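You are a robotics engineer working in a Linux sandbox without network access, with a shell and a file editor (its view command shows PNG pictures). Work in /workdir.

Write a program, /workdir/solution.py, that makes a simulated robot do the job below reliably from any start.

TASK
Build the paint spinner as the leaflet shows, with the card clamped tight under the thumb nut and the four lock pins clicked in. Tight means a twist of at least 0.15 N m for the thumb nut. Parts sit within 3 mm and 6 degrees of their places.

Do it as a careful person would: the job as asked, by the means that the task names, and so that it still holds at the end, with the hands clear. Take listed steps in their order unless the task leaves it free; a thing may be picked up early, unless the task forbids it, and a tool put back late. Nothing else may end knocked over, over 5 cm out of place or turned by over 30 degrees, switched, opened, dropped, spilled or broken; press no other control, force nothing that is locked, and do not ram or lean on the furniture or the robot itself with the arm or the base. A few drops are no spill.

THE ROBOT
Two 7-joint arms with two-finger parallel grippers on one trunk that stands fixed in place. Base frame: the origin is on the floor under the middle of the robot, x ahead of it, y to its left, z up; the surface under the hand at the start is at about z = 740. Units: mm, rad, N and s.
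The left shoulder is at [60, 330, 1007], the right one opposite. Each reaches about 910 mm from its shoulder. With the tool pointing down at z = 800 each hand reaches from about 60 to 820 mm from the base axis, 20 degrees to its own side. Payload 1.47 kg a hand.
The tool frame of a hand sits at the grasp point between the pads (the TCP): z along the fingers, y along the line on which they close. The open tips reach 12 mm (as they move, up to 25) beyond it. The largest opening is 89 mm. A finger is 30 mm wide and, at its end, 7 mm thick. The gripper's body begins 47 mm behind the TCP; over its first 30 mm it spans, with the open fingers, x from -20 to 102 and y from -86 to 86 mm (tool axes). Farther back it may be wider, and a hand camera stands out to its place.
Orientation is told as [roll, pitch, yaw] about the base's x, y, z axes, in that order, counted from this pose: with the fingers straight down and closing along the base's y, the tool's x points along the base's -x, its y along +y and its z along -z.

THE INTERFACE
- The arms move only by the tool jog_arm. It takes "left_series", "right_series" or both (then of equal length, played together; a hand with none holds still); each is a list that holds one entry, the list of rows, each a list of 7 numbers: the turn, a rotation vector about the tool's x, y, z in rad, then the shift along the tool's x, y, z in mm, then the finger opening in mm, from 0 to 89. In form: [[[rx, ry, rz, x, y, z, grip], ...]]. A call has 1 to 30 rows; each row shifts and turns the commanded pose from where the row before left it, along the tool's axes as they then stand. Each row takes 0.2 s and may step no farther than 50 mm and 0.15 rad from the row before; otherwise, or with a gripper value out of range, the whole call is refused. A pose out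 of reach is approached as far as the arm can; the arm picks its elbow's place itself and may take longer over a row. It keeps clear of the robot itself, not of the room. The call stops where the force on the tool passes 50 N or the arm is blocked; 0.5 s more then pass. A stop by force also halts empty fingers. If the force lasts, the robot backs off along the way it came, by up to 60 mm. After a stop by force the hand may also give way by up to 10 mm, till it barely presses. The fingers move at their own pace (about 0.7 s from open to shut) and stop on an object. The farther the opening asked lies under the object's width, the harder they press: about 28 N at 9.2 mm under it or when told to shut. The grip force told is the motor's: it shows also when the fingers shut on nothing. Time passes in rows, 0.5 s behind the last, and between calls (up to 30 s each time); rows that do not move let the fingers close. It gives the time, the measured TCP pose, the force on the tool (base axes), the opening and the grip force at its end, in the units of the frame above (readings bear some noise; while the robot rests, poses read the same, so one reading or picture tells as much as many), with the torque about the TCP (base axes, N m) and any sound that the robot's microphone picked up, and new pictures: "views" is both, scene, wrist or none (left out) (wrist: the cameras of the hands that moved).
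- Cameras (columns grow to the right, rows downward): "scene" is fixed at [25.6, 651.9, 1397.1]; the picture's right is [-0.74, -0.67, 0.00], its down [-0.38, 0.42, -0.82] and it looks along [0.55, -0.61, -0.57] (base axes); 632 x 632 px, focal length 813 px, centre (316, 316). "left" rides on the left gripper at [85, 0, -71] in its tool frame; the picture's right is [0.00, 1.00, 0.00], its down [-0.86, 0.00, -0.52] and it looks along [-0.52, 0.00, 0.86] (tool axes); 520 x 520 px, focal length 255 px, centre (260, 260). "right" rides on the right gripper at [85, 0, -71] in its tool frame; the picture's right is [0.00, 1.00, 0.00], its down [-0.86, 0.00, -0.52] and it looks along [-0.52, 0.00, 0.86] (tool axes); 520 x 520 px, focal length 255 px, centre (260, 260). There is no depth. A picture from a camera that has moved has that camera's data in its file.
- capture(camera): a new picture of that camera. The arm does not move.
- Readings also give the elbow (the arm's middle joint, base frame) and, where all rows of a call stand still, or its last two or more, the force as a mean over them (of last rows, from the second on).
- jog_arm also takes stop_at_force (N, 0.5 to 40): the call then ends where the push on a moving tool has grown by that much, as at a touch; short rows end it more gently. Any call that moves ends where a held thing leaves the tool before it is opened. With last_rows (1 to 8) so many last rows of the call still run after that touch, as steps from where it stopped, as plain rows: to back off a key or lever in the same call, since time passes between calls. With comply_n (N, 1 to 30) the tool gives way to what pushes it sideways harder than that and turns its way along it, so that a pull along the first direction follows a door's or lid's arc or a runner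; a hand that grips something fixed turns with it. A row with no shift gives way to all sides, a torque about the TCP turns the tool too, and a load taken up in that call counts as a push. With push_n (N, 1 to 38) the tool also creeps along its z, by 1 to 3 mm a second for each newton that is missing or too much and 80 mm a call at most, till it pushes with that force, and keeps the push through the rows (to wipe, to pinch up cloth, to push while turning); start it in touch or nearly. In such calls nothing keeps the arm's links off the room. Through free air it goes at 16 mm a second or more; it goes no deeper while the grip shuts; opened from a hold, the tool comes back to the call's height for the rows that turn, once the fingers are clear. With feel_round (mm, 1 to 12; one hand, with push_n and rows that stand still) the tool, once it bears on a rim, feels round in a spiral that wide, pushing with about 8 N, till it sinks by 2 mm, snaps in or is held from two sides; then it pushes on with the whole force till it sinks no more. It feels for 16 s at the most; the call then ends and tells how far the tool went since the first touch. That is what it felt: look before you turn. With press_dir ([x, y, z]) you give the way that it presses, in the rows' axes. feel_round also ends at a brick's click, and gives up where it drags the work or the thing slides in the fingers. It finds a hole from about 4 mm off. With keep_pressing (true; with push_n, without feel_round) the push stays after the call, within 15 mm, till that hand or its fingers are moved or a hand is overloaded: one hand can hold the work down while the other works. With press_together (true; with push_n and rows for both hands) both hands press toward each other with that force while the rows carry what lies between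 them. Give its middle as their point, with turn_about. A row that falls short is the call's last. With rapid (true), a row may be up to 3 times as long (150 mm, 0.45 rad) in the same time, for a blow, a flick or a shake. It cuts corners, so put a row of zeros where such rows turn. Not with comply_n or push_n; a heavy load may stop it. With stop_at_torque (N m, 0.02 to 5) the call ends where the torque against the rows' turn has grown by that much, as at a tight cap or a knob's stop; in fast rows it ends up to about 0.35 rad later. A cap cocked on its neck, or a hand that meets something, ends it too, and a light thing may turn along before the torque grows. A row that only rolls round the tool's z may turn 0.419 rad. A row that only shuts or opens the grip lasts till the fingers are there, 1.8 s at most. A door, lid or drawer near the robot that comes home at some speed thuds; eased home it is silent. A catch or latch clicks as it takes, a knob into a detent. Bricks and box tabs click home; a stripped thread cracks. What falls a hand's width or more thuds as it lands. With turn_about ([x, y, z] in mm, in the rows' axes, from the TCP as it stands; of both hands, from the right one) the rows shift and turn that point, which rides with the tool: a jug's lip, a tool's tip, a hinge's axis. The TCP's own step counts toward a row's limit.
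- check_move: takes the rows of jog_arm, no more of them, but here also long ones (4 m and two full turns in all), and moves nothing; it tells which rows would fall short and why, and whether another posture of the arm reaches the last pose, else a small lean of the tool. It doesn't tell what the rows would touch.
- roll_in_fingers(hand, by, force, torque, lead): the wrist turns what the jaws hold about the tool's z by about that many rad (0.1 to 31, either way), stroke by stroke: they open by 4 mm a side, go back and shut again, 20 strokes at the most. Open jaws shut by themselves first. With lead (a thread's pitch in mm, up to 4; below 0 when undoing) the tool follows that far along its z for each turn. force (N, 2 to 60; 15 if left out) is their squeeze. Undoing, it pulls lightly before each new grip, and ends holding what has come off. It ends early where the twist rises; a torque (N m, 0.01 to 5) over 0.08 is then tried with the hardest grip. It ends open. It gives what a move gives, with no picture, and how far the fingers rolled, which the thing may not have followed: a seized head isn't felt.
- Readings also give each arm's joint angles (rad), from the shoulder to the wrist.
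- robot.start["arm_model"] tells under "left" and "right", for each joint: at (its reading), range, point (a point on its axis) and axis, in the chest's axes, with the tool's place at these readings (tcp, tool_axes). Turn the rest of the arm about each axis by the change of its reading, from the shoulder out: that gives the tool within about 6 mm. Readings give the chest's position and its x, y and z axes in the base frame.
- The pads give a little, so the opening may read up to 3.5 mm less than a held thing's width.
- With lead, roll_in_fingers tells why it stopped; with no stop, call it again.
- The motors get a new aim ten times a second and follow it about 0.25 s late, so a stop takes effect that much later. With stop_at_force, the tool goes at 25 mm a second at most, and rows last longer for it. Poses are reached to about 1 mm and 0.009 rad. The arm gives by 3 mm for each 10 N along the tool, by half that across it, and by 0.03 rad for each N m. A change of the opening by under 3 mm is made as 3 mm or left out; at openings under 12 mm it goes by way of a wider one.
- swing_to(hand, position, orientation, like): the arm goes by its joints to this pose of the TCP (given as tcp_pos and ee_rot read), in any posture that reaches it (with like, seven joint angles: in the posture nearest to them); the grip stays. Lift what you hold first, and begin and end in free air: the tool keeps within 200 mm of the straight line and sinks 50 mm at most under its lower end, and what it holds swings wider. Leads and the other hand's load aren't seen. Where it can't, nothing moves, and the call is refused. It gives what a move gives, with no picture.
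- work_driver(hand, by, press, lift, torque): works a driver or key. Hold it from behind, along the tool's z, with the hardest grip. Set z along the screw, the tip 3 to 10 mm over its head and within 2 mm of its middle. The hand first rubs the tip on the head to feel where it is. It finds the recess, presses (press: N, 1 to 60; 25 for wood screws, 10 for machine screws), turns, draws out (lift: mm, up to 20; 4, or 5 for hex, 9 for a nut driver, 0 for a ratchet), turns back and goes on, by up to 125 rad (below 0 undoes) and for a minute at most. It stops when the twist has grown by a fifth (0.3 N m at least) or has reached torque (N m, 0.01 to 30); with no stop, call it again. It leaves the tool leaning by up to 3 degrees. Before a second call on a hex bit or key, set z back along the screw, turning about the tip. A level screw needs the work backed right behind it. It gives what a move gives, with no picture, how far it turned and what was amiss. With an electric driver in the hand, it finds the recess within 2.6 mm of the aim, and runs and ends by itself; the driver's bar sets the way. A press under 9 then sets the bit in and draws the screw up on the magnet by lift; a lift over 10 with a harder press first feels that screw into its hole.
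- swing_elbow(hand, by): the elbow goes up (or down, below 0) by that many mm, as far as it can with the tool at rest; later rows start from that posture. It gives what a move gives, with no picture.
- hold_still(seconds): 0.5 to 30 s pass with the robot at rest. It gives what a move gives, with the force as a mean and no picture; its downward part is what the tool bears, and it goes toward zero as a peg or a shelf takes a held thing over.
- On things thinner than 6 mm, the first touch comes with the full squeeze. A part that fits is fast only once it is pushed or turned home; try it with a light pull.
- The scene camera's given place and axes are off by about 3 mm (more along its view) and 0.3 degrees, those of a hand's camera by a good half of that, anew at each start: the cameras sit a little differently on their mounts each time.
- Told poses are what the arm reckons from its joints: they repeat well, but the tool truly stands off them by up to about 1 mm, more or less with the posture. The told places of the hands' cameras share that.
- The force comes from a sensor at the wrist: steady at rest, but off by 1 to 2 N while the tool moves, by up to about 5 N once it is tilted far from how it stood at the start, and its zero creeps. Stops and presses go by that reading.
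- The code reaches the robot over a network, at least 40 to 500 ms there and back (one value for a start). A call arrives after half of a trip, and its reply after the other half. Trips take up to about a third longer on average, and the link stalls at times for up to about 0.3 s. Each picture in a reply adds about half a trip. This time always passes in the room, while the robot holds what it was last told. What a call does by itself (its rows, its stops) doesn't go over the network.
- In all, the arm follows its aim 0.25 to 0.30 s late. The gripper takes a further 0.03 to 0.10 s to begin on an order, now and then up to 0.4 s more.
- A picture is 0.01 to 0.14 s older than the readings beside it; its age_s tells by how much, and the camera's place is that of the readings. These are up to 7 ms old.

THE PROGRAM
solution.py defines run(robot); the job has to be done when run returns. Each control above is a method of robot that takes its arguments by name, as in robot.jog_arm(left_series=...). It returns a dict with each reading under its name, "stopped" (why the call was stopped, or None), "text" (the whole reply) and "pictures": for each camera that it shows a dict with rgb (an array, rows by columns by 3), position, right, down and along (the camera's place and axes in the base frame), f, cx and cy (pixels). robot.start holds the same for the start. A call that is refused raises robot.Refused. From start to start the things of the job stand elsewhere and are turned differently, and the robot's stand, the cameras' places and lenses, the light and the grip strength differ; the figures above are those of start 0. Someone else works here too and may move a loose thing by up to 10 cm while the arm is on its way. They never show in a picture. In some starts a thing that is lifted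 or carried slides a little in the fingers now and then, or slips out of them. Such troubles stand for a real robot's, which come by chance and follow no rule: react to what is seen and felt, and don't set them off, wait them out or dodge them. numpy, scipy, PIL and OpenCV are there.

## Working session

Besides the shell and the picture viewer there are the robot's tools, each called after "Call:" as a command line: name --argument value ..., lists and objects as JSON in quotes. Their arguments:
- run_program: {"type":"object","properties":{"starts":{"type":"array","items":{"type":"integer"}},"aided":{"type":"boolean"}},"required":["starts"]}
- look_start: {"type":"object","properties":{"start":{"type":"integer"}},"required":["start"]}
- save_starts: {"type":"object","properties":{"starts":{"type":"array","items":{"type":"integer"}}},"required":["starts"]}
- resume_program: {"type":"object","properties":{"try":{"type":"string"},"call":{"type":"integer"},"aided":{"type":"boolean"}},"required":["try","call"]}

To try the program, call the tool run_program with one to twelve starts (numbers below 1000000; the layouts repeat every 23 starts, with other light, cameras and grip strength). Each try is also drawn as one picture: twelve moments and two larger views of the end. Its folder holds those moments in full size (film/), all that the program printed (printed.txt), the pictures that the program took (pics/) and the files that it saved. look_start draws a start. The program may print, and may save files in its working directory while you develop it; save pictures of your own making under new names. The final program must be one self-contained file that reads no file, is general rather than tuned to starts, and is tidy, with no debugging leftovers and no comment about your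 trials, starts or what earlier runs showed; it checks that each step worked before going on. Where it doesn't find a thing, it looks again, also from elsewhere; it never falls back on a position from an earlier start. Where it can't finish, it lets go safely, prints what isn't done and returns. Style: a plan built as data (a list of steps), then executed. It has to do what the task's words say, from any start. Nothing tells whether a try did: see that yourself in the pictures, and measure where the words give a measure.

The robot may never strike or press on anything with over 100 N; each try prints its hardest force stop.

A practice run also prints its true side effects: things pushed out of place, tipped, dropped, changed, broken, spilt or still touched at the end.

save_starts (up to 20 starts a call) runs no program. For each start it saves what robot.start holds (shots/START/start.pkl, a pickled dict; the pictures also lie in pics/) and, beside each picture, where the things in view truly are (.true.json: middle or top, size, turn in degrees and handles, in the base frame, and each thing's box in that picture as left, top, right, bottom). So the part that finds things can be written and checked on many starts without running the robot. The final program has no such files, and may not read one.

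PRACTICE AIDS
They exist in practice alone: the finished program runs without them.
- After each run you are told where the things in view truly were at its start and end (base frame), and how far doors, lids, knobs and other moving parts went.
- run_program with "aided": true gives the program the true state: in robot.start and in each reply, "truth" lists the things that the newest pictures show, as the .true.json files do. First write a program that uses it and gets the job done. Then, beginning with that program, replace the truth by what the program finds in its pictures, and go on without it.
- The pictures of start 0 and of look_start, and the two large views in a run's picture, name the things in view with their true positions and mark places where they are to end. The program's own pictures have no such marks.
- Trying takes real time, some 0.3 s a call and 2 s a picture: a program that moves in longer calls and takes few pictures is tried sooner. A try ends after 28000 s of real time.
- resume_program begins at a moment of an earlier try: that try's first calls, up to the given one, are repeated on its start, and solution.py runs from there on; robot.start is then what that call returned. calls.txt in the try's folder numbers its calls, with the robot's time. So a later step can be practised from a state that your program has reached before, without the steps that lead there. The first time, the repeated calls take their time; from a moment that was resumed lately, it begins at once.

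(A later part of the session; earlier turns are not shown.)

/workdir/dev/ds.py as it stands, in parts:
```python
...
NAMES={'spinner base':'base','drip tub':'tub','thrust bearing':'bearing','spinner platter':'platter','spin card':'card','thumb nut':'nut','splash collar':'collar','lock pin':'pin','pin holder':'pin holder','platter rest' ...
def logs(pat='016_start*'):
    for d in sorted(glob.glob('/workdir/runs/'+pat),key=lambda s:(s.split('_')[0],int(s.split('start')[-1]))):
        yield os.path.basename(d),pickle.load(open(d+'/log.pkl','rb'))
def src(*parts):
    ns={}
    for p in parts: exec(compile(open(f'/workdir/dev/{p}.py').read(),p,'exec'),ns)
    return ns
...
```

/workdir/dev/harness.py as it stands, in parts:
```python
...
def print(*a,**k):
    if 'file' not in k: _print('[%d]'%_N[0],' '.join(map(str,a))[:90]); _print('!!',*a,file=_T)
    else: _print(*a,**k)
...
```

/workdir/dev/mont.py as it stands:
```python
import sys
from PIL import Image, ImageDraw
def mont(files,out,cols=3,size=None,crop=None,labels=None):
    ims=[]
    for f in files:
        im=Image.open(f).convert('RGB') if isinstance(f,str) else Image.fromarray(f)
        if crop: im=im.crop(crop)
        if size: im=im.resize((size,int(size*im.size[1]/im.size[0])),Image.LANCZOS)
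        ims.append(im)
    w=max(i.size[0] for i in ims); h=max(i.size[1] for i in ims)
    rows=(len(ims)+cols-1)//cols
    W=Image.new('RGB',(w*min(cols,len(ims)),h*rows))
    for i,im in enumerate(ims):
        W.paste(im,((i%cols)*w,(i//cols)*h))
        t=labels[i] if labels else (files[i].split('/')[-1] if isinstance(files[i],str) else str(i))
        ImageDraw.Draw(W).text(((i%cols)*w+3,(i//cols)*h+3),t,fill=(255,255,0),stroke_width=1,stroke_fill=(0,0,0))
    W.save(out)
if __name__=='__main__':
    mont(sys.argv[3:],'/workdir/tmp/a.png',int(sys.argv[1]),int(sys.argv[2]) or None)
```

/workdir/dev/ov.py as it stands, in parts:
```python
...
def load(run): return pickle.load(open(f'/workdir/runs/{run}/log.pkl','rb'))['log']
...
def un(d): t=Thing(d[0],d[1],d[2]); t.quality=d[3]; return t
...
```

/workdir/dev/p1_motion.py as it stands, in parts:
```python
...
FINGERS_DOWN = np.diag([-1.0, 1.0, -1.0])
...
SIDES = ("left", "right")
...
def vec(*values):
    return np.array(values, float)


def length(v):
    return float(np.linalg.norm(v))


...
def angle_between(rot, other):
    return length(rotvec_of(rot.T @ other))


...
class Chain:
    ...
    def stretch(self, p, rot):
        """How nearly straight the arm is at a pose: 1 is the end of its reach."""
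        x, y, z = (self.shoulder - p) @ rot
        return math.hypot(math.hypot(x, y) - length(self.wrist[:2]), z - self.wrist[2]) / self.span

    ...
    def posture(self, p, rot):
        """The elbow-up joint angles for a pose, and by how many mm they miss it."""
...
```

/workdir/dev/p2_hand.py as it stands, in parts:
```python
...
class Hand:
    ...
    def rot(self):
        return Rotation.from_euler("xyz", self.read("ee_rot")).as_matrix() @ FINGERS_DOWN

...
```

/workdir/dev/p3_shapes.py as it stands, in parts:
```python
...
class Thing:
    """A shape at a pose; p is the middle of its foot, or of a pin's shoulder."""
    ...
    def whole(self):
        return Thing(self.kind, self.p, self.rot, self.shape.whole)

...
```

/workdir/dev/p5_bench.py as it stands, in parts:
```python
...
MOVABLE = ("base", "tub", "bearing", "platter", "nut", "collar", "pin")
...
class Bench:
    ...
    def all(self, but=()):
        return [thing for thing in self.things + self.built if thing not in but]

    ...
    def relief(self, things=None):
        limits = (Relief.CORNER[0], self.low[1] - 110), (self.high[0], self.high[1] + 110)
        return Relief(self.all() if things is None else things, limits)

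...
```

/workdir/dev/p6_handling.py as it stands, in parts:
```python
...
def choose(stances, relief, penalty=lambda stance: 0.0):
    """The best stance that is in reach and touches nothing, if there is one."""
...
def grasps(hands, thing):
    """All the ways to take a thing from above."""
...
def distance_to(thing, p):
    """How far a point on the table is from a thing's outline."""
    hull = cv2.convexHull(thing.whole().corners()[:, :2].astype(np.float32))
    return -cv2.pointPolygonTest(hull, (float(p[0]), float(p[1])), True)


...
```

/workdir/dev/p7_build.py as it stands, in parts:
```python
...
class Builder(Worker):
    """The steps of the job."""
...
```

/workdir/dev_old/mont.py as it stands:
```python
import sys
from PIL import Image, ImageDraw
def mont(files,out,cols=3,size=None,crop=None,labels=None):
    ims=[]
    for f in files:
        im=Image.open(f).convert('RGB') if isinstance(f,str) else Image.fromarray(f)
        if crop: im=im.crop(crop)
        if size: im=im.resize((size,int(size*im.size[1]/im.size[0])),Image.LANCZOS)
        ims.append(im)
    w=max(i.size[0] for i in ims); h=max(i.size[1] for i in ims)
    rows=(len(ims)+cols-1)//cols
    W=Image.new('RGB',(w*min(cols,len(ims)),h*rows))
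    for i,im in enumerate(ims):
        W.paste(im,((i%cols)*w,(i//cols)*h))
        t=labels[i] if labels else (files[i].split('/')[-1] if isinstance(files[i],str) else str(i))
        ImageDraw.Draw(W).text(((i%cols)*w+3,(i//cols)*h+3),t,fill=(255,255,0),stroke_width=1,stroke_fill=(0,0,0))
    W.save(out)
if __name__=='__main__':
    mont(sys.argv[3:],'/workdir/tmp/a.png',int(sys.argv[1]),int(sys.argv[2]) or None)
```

```bash
cd /workdir; python3 dev/ov.py 030_start1 4 320 29:0 30:0 30:1 31:0 32:0 34:0 34:1 30:full; grep -h "genexpr> nut" runs/030_start[025]/trace.txt | cut -c1-150
```

```text
     fit <genexpr> nut p[598.39  80.57 863.02] moved [-0.64 -0.74  0.02] turned 0.0 tilt 0.3 q0.30 err [ 0.4 -0.4  0.3] tilt0
     fit <genexpr> nut p[598.52  80.62 857.33] moved [-0.51 -0.69 -5.67] turned 18.7 tilt 19.0 q0.49 err [-1.1 -2.1 -5.8] tilt0
     fit <genexpr> nut p[ 516.35 -327.64  768.96] moved [ 0.04  0.1  -0.03] turned 0.0 tilt 0.2 q0.41 err [-3.7 -1.7 -4.8] tilt19
     fit <genexpr> nut p[ 515.43 -327.89  768.57] moved [-0.89 -0.16 -0.42] turned 0.4 tilt 0.6 q0.41 err [-4.6 -1.9 -5.2] tilt19
     fit <genexpr> nut p[598.54  80.42 861.12] moved [-0.83 -0.66  0.02] turned 0.0 tilt 0.2 q0.29 err [-0.4 -0.6 -0.6] tilt0
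     fit <genexpr> nut p[598.93  80.51 856.12] moved [-0.45 -0.57 -4.98] turned 19.8 tilt 19.7 q0.43 err [-1.7 -2.3 -6.1] tilt0
     fit <genexpr> nut p[597.96  79.89 824.52] moved [-0.81 -0.68  0.02] turned 0.0 tilt 0.2 q0.30 err [-0.  -0.1 -0.2] tilt0
     fit <genexpr> nut p[598.06  79.82 818.98] moved [-0.71 -0.76 -5.52] turned 18.6 tilt 18.4 q0.38 err [-1.5 -1.8 -6.1] tilt0
     fit <genexpr> nut p[587.53  -0.09 863.41] moved [-0.34 -0.24  0.01] turned 0.0 tilt 0.1 q0.29 err [-0.5 -0.1 -0.3] tilt0
     fit <genexpr> nut p[587.33  -0.25 857.34] moved [-0.55 -0.4  -6.06] turned 18.2 tilt 18.2 q0.39 err [-2.6 -1.4 -6.8] tilt0
     fit <genexpr> nut p[588.07  -0.08 826.8 ] moved [-0.2  -0.23  0.01] turned 0.0 tilt 0.1 q0.31 err [ 0.1 -0.1  0.1] tilt0
     fit <genexpr> nut p[587.42  -0.36 820.23] moved [-0.85 -0.52 -6.57] turned 17.3 tilt 17.3 q0.44 err [-2.4 -1.5 -6.9] tilt0
     fit <genexpr> nut p[536.35   1.21 863.24] moved [-1.86 -0.88  0.04] turned 0.0 tilt 0.1 q0.39 err [-0.6 -1.8 -0.5] tilt0
     fit <genexpr> nut p[537.36   1.37 857.29] moved [-0.85 -0.72 -5.9 ] turned 21.6 tilt 21.5 q0.44 err [-1.9 -3.  -7. ] tilt0
     fit <genexpr> nut p[537.84   1.18 826.63] moved [ 0.09  0.17 -0.  ] turned 0.0 tilt 0.1 q0.35 err [-1.1 -1.8 -0.1] tilt0
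     fit <genexpr> nut p[537.61   0.83 819.19] moved [-0.14 -0.19 -7.45] turned 19.6 tilt 19.4 q0.43 err [-3.5 -3.4 -8. ] tilt0
```

View /workdir/tmp/a.png

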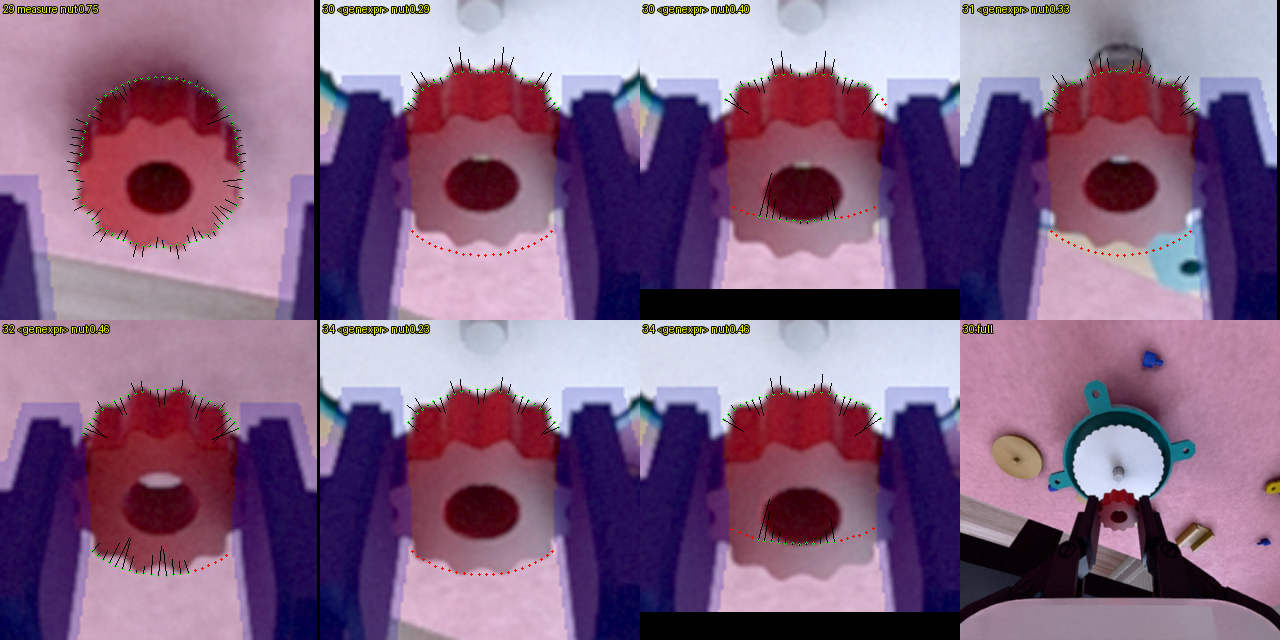

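```bash
cd /workdir; cat > dev/t_slide.py <<'E'
import sys; sys.path.insert(0,'/workdir/dev')
from ov import *
pat=sys.argv[1]
for name,d in logs(pat):
    out=[]
    for i,e in enumerate(d['log']):
        fs=[f for f in e['fits'] if f[3] in('<genexpr>','check_load')]
        if not fs or not e['truth']: continue
        g=un(fs[0][1]); c=[t for t in e['truth'] if NAMES.get(t['name'])==g.kind]
        if not c: continue
        c=min(c,key=lambda c:length(g.p-c['centre']))
        def err(t):
            m=t.p-0.65*t.rot[:,0] if t.kind=='pin' else t.p+t.rot[:,2]*t.shape.whole.top/2
            return np.round((m-c['centre'])@e['hand'][1],1)
        out.append('  #%d %s tilt%d guess%s'%(i,g.kind,c['tilt'],err(g))+''.join(' fit%s q%.2f t%.0f'%(err(un(f[0])),f[0][3],math.degrees(angle_between(f[0][2],g.rot))) for f in fs))
    print(name); print('\n'.join(out))
E
python3 dev/t_slide.py '030_start[015]' | sed 's/  */ /g'
```

```text
030_start0
 #6 base tilt0 guess[0.5 0.3 0.1] fit[ 0.7 0.2 -0.4] q0.97 t0 fit[ 0.9 0.2 -0.7] q0.98 t1
 #9 tub tilt0 guess[-0.5 1. 0. ] fit[-0.6 0.6 -0.1] q0.57 t0 fit[-0.6 0.2 -0.5] q0.63 t1
 #10 tub tilt0 guess[-0.3 0.1 -0.7] fit[-0.2 0.1 -0.6] q0.59 t0 fit[-0.4 -0. -0.1] q0.61 t1
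 #13 bearing tilt0 guess[0.3 0.4 0.2] fit[-0.3 0.4 0.2] q0.81 t0 fit[ 0.8 0.3 -0.8] q0.80 t3
 #14 bearing tilt0 guess[-0.2 1. -0.3] fit[-0.5 0.9 -0.3] q0.84 t0 fit[ 1. 0.9 -1.7] q0.85 t0
 #17 platter tilt0 guess[ 0.2 0.3 -0.1] fit[ 0.1 -0. -0.6] q0.86 t0 fit[ 0.3 -0. -1. ] q0.90 t0
 #18 platter tilt0 guess[-0.8 -0.1 -0.6] fit[-0.1 0.1 -0.7] q0.85 t0 fit[-0.2 0.1 -0.8] q0.86 t1
 #27 nut tilt0 guess[ 0.9 0.5 -0.2] fit[-0.1 0.6 -0.3] q0.30 t0 fit[-2.3 0.6 5.8] q0.49 t19
 #28 nut tilt19 guess[-2.3 0.7 5.8] fit[-2.2 0.7 5.8] q0.41 t0 fit[-3. 0.7 6.5] q0.41 t0
 #30 nut tilt0 guess[0.3 0.2 0.6] fit[-0.7 0.1 0.6] q0.29 t0 fit[-2.8 0.3 6.1] q0.43 t20
 #31 nut tilt0 guess[1. 0.2 0.2] fit[-0.1 0.1 0.2] q0.30 t0 fit[-2.4 0.2 6.2] q0.38 t19
 #36 collar tilt0 guess[0.3 0.4 0.3] fit[0.5 1. 0. ] q0.81 t0 fit[0.6 1. 0. ] q0.80 t0
 #37 collar tilt0 guess[0.6 0.8 0.3] fit[0.7 1.2 0.2] q0.86 t0 fit[ 0.9 1.3 -0. ] q0.85 t0
 #40 pin tilt45 guess[-0.8 -0.3 0.7] fit[-1. -0.2 0.6] q1.00 t0 fit[ 0.2 -0.3 -1.3] q1.00 t2
 #44 pin tilt1 guess[-0.2 0.6 -1.5] fit[ 0.4 0.2 -1.5] q0.96 t0 fit[ 0.6 0.3 -1.7] q0.96 t0
 #45 pin tilt1 guess[ 0.9 0. -1.9] fit[ 0.7 -0. -1.9] q0.96 t0 fit[ 2. -0.1 -3.2] q0.96 t1
 #48 pin tilt45 guess[-1. 0.7 0.1] fit[-0. 0.5 0.1] q0.93 t0 fit[ 1.8 0.5 -3.2] q1.00 t1
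 #52 pin tilt0 guess[ 0.9 -0. -0.5] fit[ 1. -0. -0.5] q1.00 t0 fit[ 1.4 -0.1 -0.8] q1.00 t1
 #53 pin tilt0 guess[ 1.4 0.3 -0.3] fit[ 1.4 0.3 -0.3] q0.92 t0 fit[ 2.8 0.3 -1.7] q0.92 t0
 #56 pin tilt90 guess[0.1 0.2 0.6] fit[-0.1 0.3 0.6] q1.00 t0 fit[ 1. 0.4 -0.6] q1.00 t0
 #58 pin tilt45 guess[-0.7 1. 0.1] fit[-1. 0.9 0. ] q1.00 t0 fit[ 0.1 0.9 -1.7] q1.00 t2
 #62 pin tilt1 guess[ 0.1 0.3 -1.5] fit[ 0.6 0. -1.5] q0.96 t0 fit[ 1.7 -0.1 -2.5] q0.96 t0
 #63 pin tilt1 guess[ 0.5 0.4 -1. ] fit[ 0.5 0.2 -1. ] q0.92 t0 fit[ 1.8 0.1 -2.4] q0.92 t0
 #66 pin tilt90 guess[-0.6 0.3 0.1] fit[-0.6 0.3 0.1] q0.91 t0 fit[ 2.7 0.3 -3.2] q0.94 t1
 #68 pin tilt45 guess[-0.6 0. 0.1] fit[-0.6 0. 0.1] q0.00 t0 fit[-0.6 0. 0.1] q0.00 t0
 #72 pin tilt1 guess[ 0.6 -0.1 -1.4] fit[ 1.3 -0.2 -1.4] q1.00 t0 fit[ 0.8 -0.2 -0.9] q1.00 t0
 #73 pin tilt1 guess[ 1.3 -0.4 -2.1] fit[ 1.3 -0.4 -2.1] q0.95 t0 fit[ 1.7 -0.4 -2.5] q0.91 t1
030_start1
 #7 bearing tilt0 guess[-0.1 -0.3 -0.1] fit[-0.2 -0.3 -0.1] q0.80 t0 fit[ 0.4 -0.3 0. ] q0.88 t3
 #9 base tilt0 guess[ 0.9 -0.3 -4.5] fit[ 1.3 -1. -4.2] q0.57 t0 fit[ 0.7 -0.3 -1.1] q0.91 t0
 #12 tub tilt0 guess[-0.3 1. -0.3] fit[ 0.2 0.1 -0.4] q0.57 t0 fit[0.3 0.6 0.1] q0.60 t1
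 #13 tub tilt0 guess[-0.2 0.3 -0.7] fit[-0.2 0.2 -1. ] q0.58 t0 fit[-0.1 0.5 -1.5] q0.61 t1
 #16 bearing tilt0 guess[ 0.5 -0.2 -0. ] fit[-0.2 -0.4 -0. ] q0.80 t0 fit[ 1.2 -0.3 -1.5] q0.82 t0
 #17 bearing tilt0 guess[-0.9 -0.5 -0.5] fit[-1.2 -0.5 -0.6] q0.86 t0 fit[-0.2 -0.5 -1.7] q0.90 t0
 #20 platter tilt1 guess[0.5 0.3 0.6] fit[0.3 0.4 0.1] q0.75 t0 fit[ 0.4 0.3 -0.2] q0.74 t0
 #21 platter tilt1 guess[-0.1 1. -6. ] fit[ 2.1 1.4 -5.9] q0.33 t0 fit[ 0.8 1.3 -0.3] q0.87 t0
 #30 nut tilt0 guess[-0.1 -0.3 -2.5] fit[ 0.3 -0.3 -2.4] q0.29 t0 fit[-1.4 -0.3 4.7] q0.40 t23
 #31 nut tilt0 guess[ 0.1 0.3 -2.1] fit[ 0.8 0.3 -2.1] q0.33 t0 fit[-1.7 0.3 5.8] q0.41 t22
 #32 nut tilt5 guess[-0.3 -0.7 -3.5] fit[ 1.7 -0.4 -3.4] q0.46 t0 fit[-1.2 -0.6 0.6] q0.49 t0
 #34 nut tilt0 guess[0.9 0.2 0.3] fit[-0.6 0.2 0.2] q0.23 t0 fit[-2.1 0.2 5.7] q0.46 t20
 #35 nut tilt20 guess[-2.6 -0.1 6.3] fit[-2.8 -0.1 6.3] q0.35 t0 fit[-3. -0.1 6.5] q0.39 t0
030_start5
 #5 base tilt0 guess[-0.6 1.6 0.3] fit[-0.1 1.6 0.5] q0.96 t0 fit[-0.1 1.5 0.7] q0.96 t0
 #8 tub tilt0 guess[-0.6 0.6 -0.4] fit[-0.6 -0.4 -0.7] q0.66 t0 fit[-0.6 -0.1 -0.3] q0.64 t1
 #9 tub tilt0 guess[-0.3 -0.9 -0.8] fit[-0.1 -0.9 -0.8] q0.52 t0 fit[-0.3 -0.4 0.1] q0.55 t1
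 #12 bearing tilt0 guess[ 0. -0.7 0.3] fit[-0.1 -0.7 0.3] q0.80 t0 fit[ 1.2 -0.7 -1. ] q0.81 t2
 #13 bearing tilt0 guess[-0.2 -0.4 -0. ] fit[-0.3 -0.3 -0. ] q0.93 t0 fit[ 0.6 -0.4 -1. ] q0.96 t0
 #16 platter tilt0 guess[-0.1 0.6 -0.3] fit[ 0.1 0.5 -0.4] q0.78 t0 fit[-0.2 0.6 -0.6] q0.76 t1
 #17 platter tilt0 guess[ 0.1 -0.3 0.3] fit[ 0.2 -0.3 0.2] q0.78 t0 fit[-1.1 -0.3 -0.2] q0.67 t2
 #26 nut tilt0 guess[0.6 1.4 0.5] fit[-1.4 1.2 0.5] q0.39 t0 fit[-3.1 1.6 7. ] q0.44 t22
 #27 nut tilt0 guess[-2.1 1.1 0.1] fit[-1.9 1. 0.1] q0.35 t0 fit[-4.7 1.2 8. ] q0.43 t20
 #32 collar tilt0 guess[-0.1 0.3 0.1] fit[0.4 1.3 0.4] q0.77 t0 fit[-0.1 0.7 1.4] q0.81 t1
 #33 collar tilt0 guess[0.4 1.4 0.8] fit[0.6 1.4 1.2] q0.84 t0 fit[0.5 1.5 1.7] q0.80 t0
 #36 pin tilt45 guess[-0.4 0. -0. ] fit[-0.5 0.2 -0. ] q0.96 t0 fit[-0.5 0.2 -0.1] q0.92 t1
 #40 pin tilt0 guess[ 0.4 -0. -1.1] fit[ 0.6 -0.1 -1.1] q1.00 t0 fit[ 0.5 -0.1 -1.1] q1.00 t0
 #41 pin tilt0 guess[ 0.9 -0.2 -1. ] fit[ 0.8 -0.3 -1. ] q1.00 t0 fit[ 1.9 -0.3 -2.2] q1.00 t1
 #44 pin tilt45 guess[-0.1 0.1 0.6] fit[-0.2 -0.2 0.6] q0.93 t0 fit[ 1. -0.1 -1.5] q0.93 t0
 #48 pin tilt1 guess[ 2.1 0.4 -0.6] fit[ 2. 0.4 -0.5] q1.00 t0 fit[1. 0.4 0.4] q1.00 t2
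 #49 pin tilt1 guess[ 2.2 1. -0.1] fit[ 2.2 1. -0.1] q1.00 t0 fit[ 2.4 1. -0.4] q1.00 t3
 #52 pin tilt45 guess[-1.1 0. -0.2] fit[-1.4 0.2 -0.2] q1.00 t0 fit[-1.1 0.1 -0.8] q1.00 t1
 #56 pin tilt1 guess[ 0.3 -0.1 -1.2] fit[ 0.8 -0.3 -1.1] q1.00 t0 fit[ 1. -0.4 -1.4] q1.00 t1
 #57 pin tilt1 guess[ 1.1 -0.6 -0.6] fit[ 1. -0.6 -0.7] q0.96 t0 fit[ 1.6 -0.6 -1.3] q0.96 t1
 #60 pin tilt45 guess[-0.7 0.6 0.8] fit[-0. 0.3 0.7] q0.93 t0 fit[ 1.1 0.4 -1.3] q1.00 t1
 #64 pin tilt1 guess[ 1.3 -0.4 0.1] fit[ 2. -0.5 0.1] q0.96 t0 fit[ 0.3 -0.5 2.1] q0.96 t1
 #65 pin tilt1 guess[ 2.2 -0.8 -0.6] fit[ 2.2 -0.9 -0.6] q0.96 t0 fit[ 1.1 -0.9 0.6] q0.96 t1
```

```bash
cd /workdir; grep "thing\|site" runs/030_start6/trace.txt runs/030_start4/trace.txt | cut -d: -f2| cut -c1-130; cat > dev/off.py <<'E'
"""offline builder from a saved state"""
import sys,pickle; sys.path.insert(0,'/workdir/dev')
from ds import *
ns=src('p1_motion','p2_hand','p3_shapes','p4_vision','p5_bench','p6_handling','p7_build'); globals().update(ns)
def _un(d):
    if d is None: return None
    t=Thing(d[0],d[1],d[2]); t.quality=d[3]; return t
def offline(run,step):
    S=pickle.load(open(f'/workdir/runs/{run}/log.pkl','rb'))['states'][step]
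    class R: pass
    r=R(); r.start=dict(S['start'])
    for side,h in zip(SIDES,S['hands']):
        r.start[side+'_tcp_pos']=h['aim']; r.start[side+'_ee_rot']=Rotation.from_matrix(h['aim_rot']@FINGERS_DOWN).as_euler('xyz'); r.start[side+'_grip_width']=h['grip']
    b=Builder(r)
    b.bench.things=[_un(t) for t in S['things']]; b.bench.built=[_un(t) for t in S['built']]; b.bench.low,b.bench.high,b.site=S['low'],S['high'],S['site']
    for h,d in zip(b.hands,S['hands']):
        h.__dict__.update(d); h.load=_un(d['load']); b.rig.reading[h.side+'_joint angles']=h.chain.posture(h.aim,h.aim_rot)[0]
    return b
E
cat > tmp/z.py <<'E'
import sys; sys.path.insert(0,'/workdir/dev')
from off import *
b=offline('030_start6',2); print(b.bench.low,b.bench.high)
for t in b.bench.things:
    if t.kind in MOVABLE:
        s=choose(grasps(b.hands,t),b.bench.relief(b.bench.all([t])))
        print(t.kind,t.p,'%.0f'%distance_to(t,b.site),s and (s.hand.side,s.p))
b=offline('030_start4',1); print(b.bench.low,b.bench.high)
h=b.hands[0]
for z in (84,100,140,170): print(z,[round(h.chain.stretch(vec(x+63,63,740+z),FINGERS_DOWN),3) for x in (620,630,640,650)])
E
python3 tmp/z.py
```

```text
   thing leaflet [ 898.15 -108.27  740.  ] yaw -3 q0.51 
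   thing tub [743.85 275.19 740.  ] yaw -16 q0.95  err [0.9 1.2 0. ] tilt0 dyaw 0.1
   thing collar [ 679.42 -303.44  740.  ] yaw 29 q0.64  err [-1.6  0.6  0.4] tilt0 dyaw 0.5
   thing base [654.98 -21.24 740.  ] yaw 0 q0.89  err [-2.   1.8  0. ] tilt0
   thing card [ 507.2  -240.59  758.  ] yaw 0 q1.00  err [-1.8  0.4 -0.4] tilt0
   thing card rest [ 507.2  -240.59  740.  ] yaw 0 q0.00  err [-1.8  0.4  0. ] tilt0
   thing platter [543.07 221.91 740.  ] yaw 0 q0.94  err [1.1 0.9 0. ] tilt0
   thing pin holder [503.66 -48.59 740.  ] yaw -90 q0.96  err [-1.3  1.4  0. ] tilt0 dyaw -0.1
   thing platter rest [506.36 126.06 740.  ] yaw 0 q0.69  err [1.4 1.1 0. ] tilt0
   thing nut [ 461.27 -352.06  740.  ] yaw 0 q0.85  err [-0.7  0.9  0.2] tilt0
   thing pin [547.9  -24.01 746.6 ] yaw 16 q0.96  err [-0.7  0.8 -0.4] tilt90 dyaw -0.4
   thing pin [608.76  89.14 746.6 ] yaw 20 q0.89  err [-1.9  1.9 -0.4] tilt90 dyaw 3.1
   thing pin [437.2  -52.38 746.6 ] yaw 137 q0.88  err [-1.3  1.2 -0.4] tilt90 dyaw -0.6
   thing pin [ 412.49 -266.37  746.6 ] yaw 101 q0.88  err [-1.4 -0.  -0.4] tilt90 dyaw -2.0
   thing bearing [506.92 347.96 740.  ] yaw 0 q0.99  err [0.9 1.  0. ] tilt0
   site [590. -30. 740.]
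   thing leaflet [961.06 -52.07 740.  ] yaw -3 q0.70 
   thing tub [733.98 129.61 740.  ] yaw -3 q0.78  err [-0.   0.6  0. ] tilt0 dyaw 0.8
   thing collar [ 740.12 -246.28  740.  ] yaw -11 q0.61  err [-1.9 -1.3  0.4] tilt0 dyaw -0.4
   thing base [731.74 -47.33 740.  ] yaw 0 q1.00  err [-0.3 -0.3  0. ] tilt0
   thing card [ 492.37 -177.82  758.  ] yaw 0 q1.00  err [-1.6  0.2 -0.4] tilt0
   thing card rest [ 492.37 -177.82  740.  ] yaw 0 q0.00  err [-1.6  0.2  0. ] tilt0
   thing platter [685.66 324.91 740.  ] yaw 0 q0.89  err [-1.3 -0.1  0. ] tilt0
   thing pin holder [556.28   0.67 740.  ] yaw -90 q0.84  err [1.3 0.7 0. ] tilt0 dyaw 0.4
   thing platter rest [554.6  175.77 740.  ] yaw 0 q0.88  err [-0.4  0.8  0. ] tilt0
   thing nut [ 523.13 -340.46  740.  ] yaw 0 q0.75  err [-1.9  0.5  0.2] tilt0
   thing pin [617.03  -2.54 746.6 ] yaw -145 q0.87  err [ 1.6  0.8 -0.4] tilt90 dyaw 0.7
   thing pin [ 600.39 -300.46  746.6 ] yaw -39 q0.84  err [-2.1 -1.1 -0.4] tilt90 dyaw 0.5
   thing pin [618.98 148.93 746.6 ] yaw -31 q0.83  err [ 0.4  1.3 -0.4] tilt90 dyaw 0.4
   thing pin [480.9  255.06 746.6 ] yaw 41 q0.72  err [-0.6  0.6 -0.4] tilt90 dyaw 0.2
   thing bearing [726.93 291.14 740.  ] yaw 0 q0.40  err [-2.1  1.1  0. ] tilt0
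   site None
[ 380. -615.] [1045.  600.]
tub [743.85 275.19 740.  ] 268 ('left', array([681.83, 292.9 , 778.  ]))
collar [ 679.42 -303.44  740.  ] 214 ('right', array([ 623.27, -335.18,  786.  ]))
base [654.98 -21.24 740.  ] 6 ('right', array([654.98, -21.24, 789.34]))
platter [543.07 221.91 740.  ] 207 ('left', array([543.07, 221.91, 784.  ]))
nut [ 461.27 -352.06  740.  ] 331 ('right', array([ 461.27, -352.06,  767.63]))
pin [547.9  -24.01 746.6 ] 33 None
pin [608.76  89.14 746.6 ] 110 ('left', array([603.59,  87.25, 767.  ]))
pin [437.2  -52.38 746.6 ] 142 ('right', array([441.25, -56.1 , 767.  ]))
pin [ 412.49 -266.37  746.6 ] 288 ('right', array([ 413.55, -271.77,  767.  ]))
bearing [506.92 347.96 740.  ] 375 ('left', array([506.92, 347.96, 766.95]))
[ 430. -610.] [1045.  605.]
84 [0.933, 0.947, 0.961, 0.975]
100 [0.935, 0.95, 0.964, 0.978]
140 [0.946, 0.959, 0.973, 0.987]
170 [0.956, 0.969, 0.983, 0.997]
```

```bash
cd /workdir; ls; wc -l dev/*.py; cat dev/p1_motion.py
```

```text
dev
dev_old
pics
runs
shots
solution.py
start0
tmp
    70 dev/ba.py
    26 dev/ds.py
    39 dev/e1.py
    15 dev/e10.py
    21 dev/e11.py
    18 dev/e12.py
    23 dev/e13.py
    15 dev/e14.py
    39 dev/e2.py
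    37 dev/e3.py
    43 dev/e4.py
    29 dev/e5.py
    20 dev/e6.py
    12 dev/e7.py
    20 dev/e8.py
    23 dev/e9.py
     5 dev/ed.py
   100 dev/harness.py
    51 dev/lib0.py
    14 dev/mk.py
     1 dev/model0.py
    19 dev/mont.py
    18 dev/off.py
    30 dev/ov.py
   166 dev/p1_motion.py
   230 dev/p2_hand.py
   166 dev/p3_shapes.py
   293 dev/p4_vision.py
   156 dev/p5_bench.py
   347 dev/p6_handling.py
   511 dev/p7_build.py
     6 dev/showlog.py
    18 dev/t_ba1.py
    20 dev/t_ba2.py
    16 dev/t_boss.py
    15 dev/t_cal.py
    15 dev/t_cam.py
    12 dev/t_cam2.py
    35 dev/t_col.py
    15 dev/t_dist.py
    28 dev/t_fing.py
    14 dev/t_fing2.py
    13 dev/t_kin.py
    16 dev/t_slide.py
    43 dev/t_sur.py
     7 dev/t_v.py
    30 dev/vt.py
    25 dev/x1.py
    17 dev/x2.py
    18 dev/x3.py
     8 dev/x4.py
    49 dev/x5.py
    25 dev/x6.py
    35 dev/x_rig.py
  3037 total
import copy
import functools
import itertools
import math
from collections import namedtuple

import cv2
import numpy as np
from scipy.spatial.transform import Rotation

rad = math.radians
UP = np.array([0.0, 0.0, 1.0])
FINGERS_DOWN = np.diag([-1.0, 1.0, -1.0])
QUARTER = math.pi / 2
SIDES = ("left", "right")
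WIDE_OPEN = 89.0


class Trouble(Exception):
    """A step did not work."""


class Moved(Trouble):
    """A thing is no longer where it was seen."""


# ---------------------------------------------------------------- geometry

def vec(*values):
    return np.array(values, float)


def length(v):
    return float(np.linalg.norm(v))


def unit(v):
    return np.asarray(v, float) / max(length(v), 1e-9)


def heading(angle):
    return vec(math.cos(angle), math.sin(angle), 0.0)


def level_part(v):
    return vec(v[0], v[1], 0.0)


def azimuth_of(v):
    return math.atan2(v[1], v[0])


def wrap(angle, period=2 * math.pi):
    return (angle + period / 2) % period - period / 2


def turn(rotvec):
    return cv2.Rodrigues(np.asarray(rotvec, float))[0]


def rotvec_of(matrix):
    return Rotation.from_matrix(matrix).as_rotvec()


def angle_between(rot, other):
    return length(rotvec_of(rot.T @ other))


def spin(angle):
    return turn(UP * angle)


def turn_between(a, b):
    """The smallest turn that takes direction a to direction b."""
    axis = np.cross(unit(a), unit(b))
    return turn(unit(axis) * math.atan2(length(axis), float(unit(a) @ unit(b))))


def poses_between(start, stop, pace, long_way=False):
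    """Even steps from one pose to another, the turn split into a lean and a roll."""
    (p0, rot0), (p1, rot1) = start, stop
    lean = rotvec_of(turn_between(rot0[:, 2], rot1[:, 2]))
    roll = rotvec_of((turn(lean) @ rot0).T @ rot1)[2]
    roll -= long_way * math.copysign(2 * math.pi, roll)
    count = max(1, math.ceil(max(length(p1 - p0) / pace, math.hypot(length(lean), roll) / 0.13)))
    return [(p0 + (p1 - p0) * t, turn(lean * t) @ rot0 @ spin(roll * t))
            for t in np.arange(1, count + 1) / count]


def tool_axes(camera_side, lean=0.0, lean_to=None):
    """Fingers down with the camera toward camera_side, then leant to point toward lean_to."""
    toward = heading(camera_side if lean_to is None else lean_to)
    return turn(np.cross(toward, UP) * lean) @ spin(camera_side + math.pi) @ FINGERS_DOWN


def flat_axes(toward, dip, camera_sign):
    """Fingers pointing toward a heading, dipped, one above the other; the camera to one side."""
    return tool_axes(toward + camera_sign * QUARTER, QUARTER - dip, toward)


def tip_reach(opening):
    """How far the fingertips stand beyond the TCP."""
    return math.sqrt(55.0 ** 2 - (opening / 2 - 9.5) ** 2) - 30.0


class Chain:
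    """The kinematics of one arm."""

    def __init__(self, model, chest, chest_axes):
        axes = np.array(chest_axes, float)
        self.zero = np.array(model["at"], float)
        self.low, self.high = np.array(model["range"], float).T
        self.points = np.array(model["point"], float) @ axes + chest
        self.axes = np.array([unit(a) for a in model["axis"]]) @ axes
        self.tcp = np.array(model["tcp"], float) @ axes + chest
        u, _, vt = np.linalg.svd((np.array(model["tool_axes"], float) @ axes).T)
        self.tool = u @ vt
        self.shoulder = self.points[0]
        self.span = length(self.points[3] - self.shoulder) + length(self.points[4] - self.points[3])
        self.wrist = (self.points[4] - self.tcp) @ self.tool

    def stretch(self, p, rot):
        """How nearly straight the arm is at a pose: 1 is the end of its reach."""
        x, y, z = (self.shoulder - p) @ rot
        return math.hypot(math.hypot(x, y) - length(self.wrist[:2]), z - self.wrist[2]) / self.span

    def forward(self, q):
        rot, shift = np.eye(3), np.zeros(3)
        points, axes = np.empty((7, 3)), np.empty((7, 3))
        for i in range(7):
            points[i], axes[i] = rot @ self.points[i] + shift, rot @ self.axes[i]
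            rot = turn(axes[i] * (q[i] - self.zero[i])) @ rot
            shift = points[i] - rot @ self.points[i]
        return rot @ self.tcp + shift, rot @ self.tool, points, axes

    def solve(self, q, p, rot, rounds=12, tidy=0.0):
        """Joint angles near q for a pose, and by how many mm they miss it."""
        q = np.array(q, float)
        for _ in range(rounds):
            at, axes_now, points, axes = self.forward(q)
            error = np.r_[(p - at) / 300, cv2.Rodrigues(rot @ axes_now.T)[0].ravel()]
            if length(error) < 1e-3 and not tidy:
                break
            jac = np.vstack([np.cross(axes, at - points).T / 300, axes.T])
            inverse = jac.T @ np.linalg.inv(jac @ jac.T + 1e-3 * np.eye(6))
            step = inverse @ error
            if tidy:
                wish = np.zeros(7)
                wish[2] = -tidy * q[2]
                step += wish - inverse @ (jac @ wish)
            q = q + step * min(1.0, 0.5 / max(np.abs(step).max(), 1e-9))
            q[:6] = np.clip(q[:6], self.low[:6], self.high[:6])
        return q, 300 * length(error)

    def posture(self, p, rot):
        """The elbow-up joint angles for a pose, and by how many mm they miss it."""
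        side = np.sign(self.axes[0][2])
        wrist = p - 200 * rot[:, 2] - self.shoulder
        q = vec(side * azimuth_of(wrist), 0.5, 0.0, 1.6, 0.0, 1.0, 0.0)
        at, start = self.forward(q)[:2]
        lean = turn_between(start[:, 2], rot[:, 2])
        roll = rotvec_of((lean @ start).T @ rot)[2]
        q[6] += roll * np.sign(self.axes[6] @ self.tool[:, 2])
        q, miss = self.solve(q, p, rot, rounds=25, tidy=0.3)
        q[6] = wrap(q[6])
        return q, miss
```

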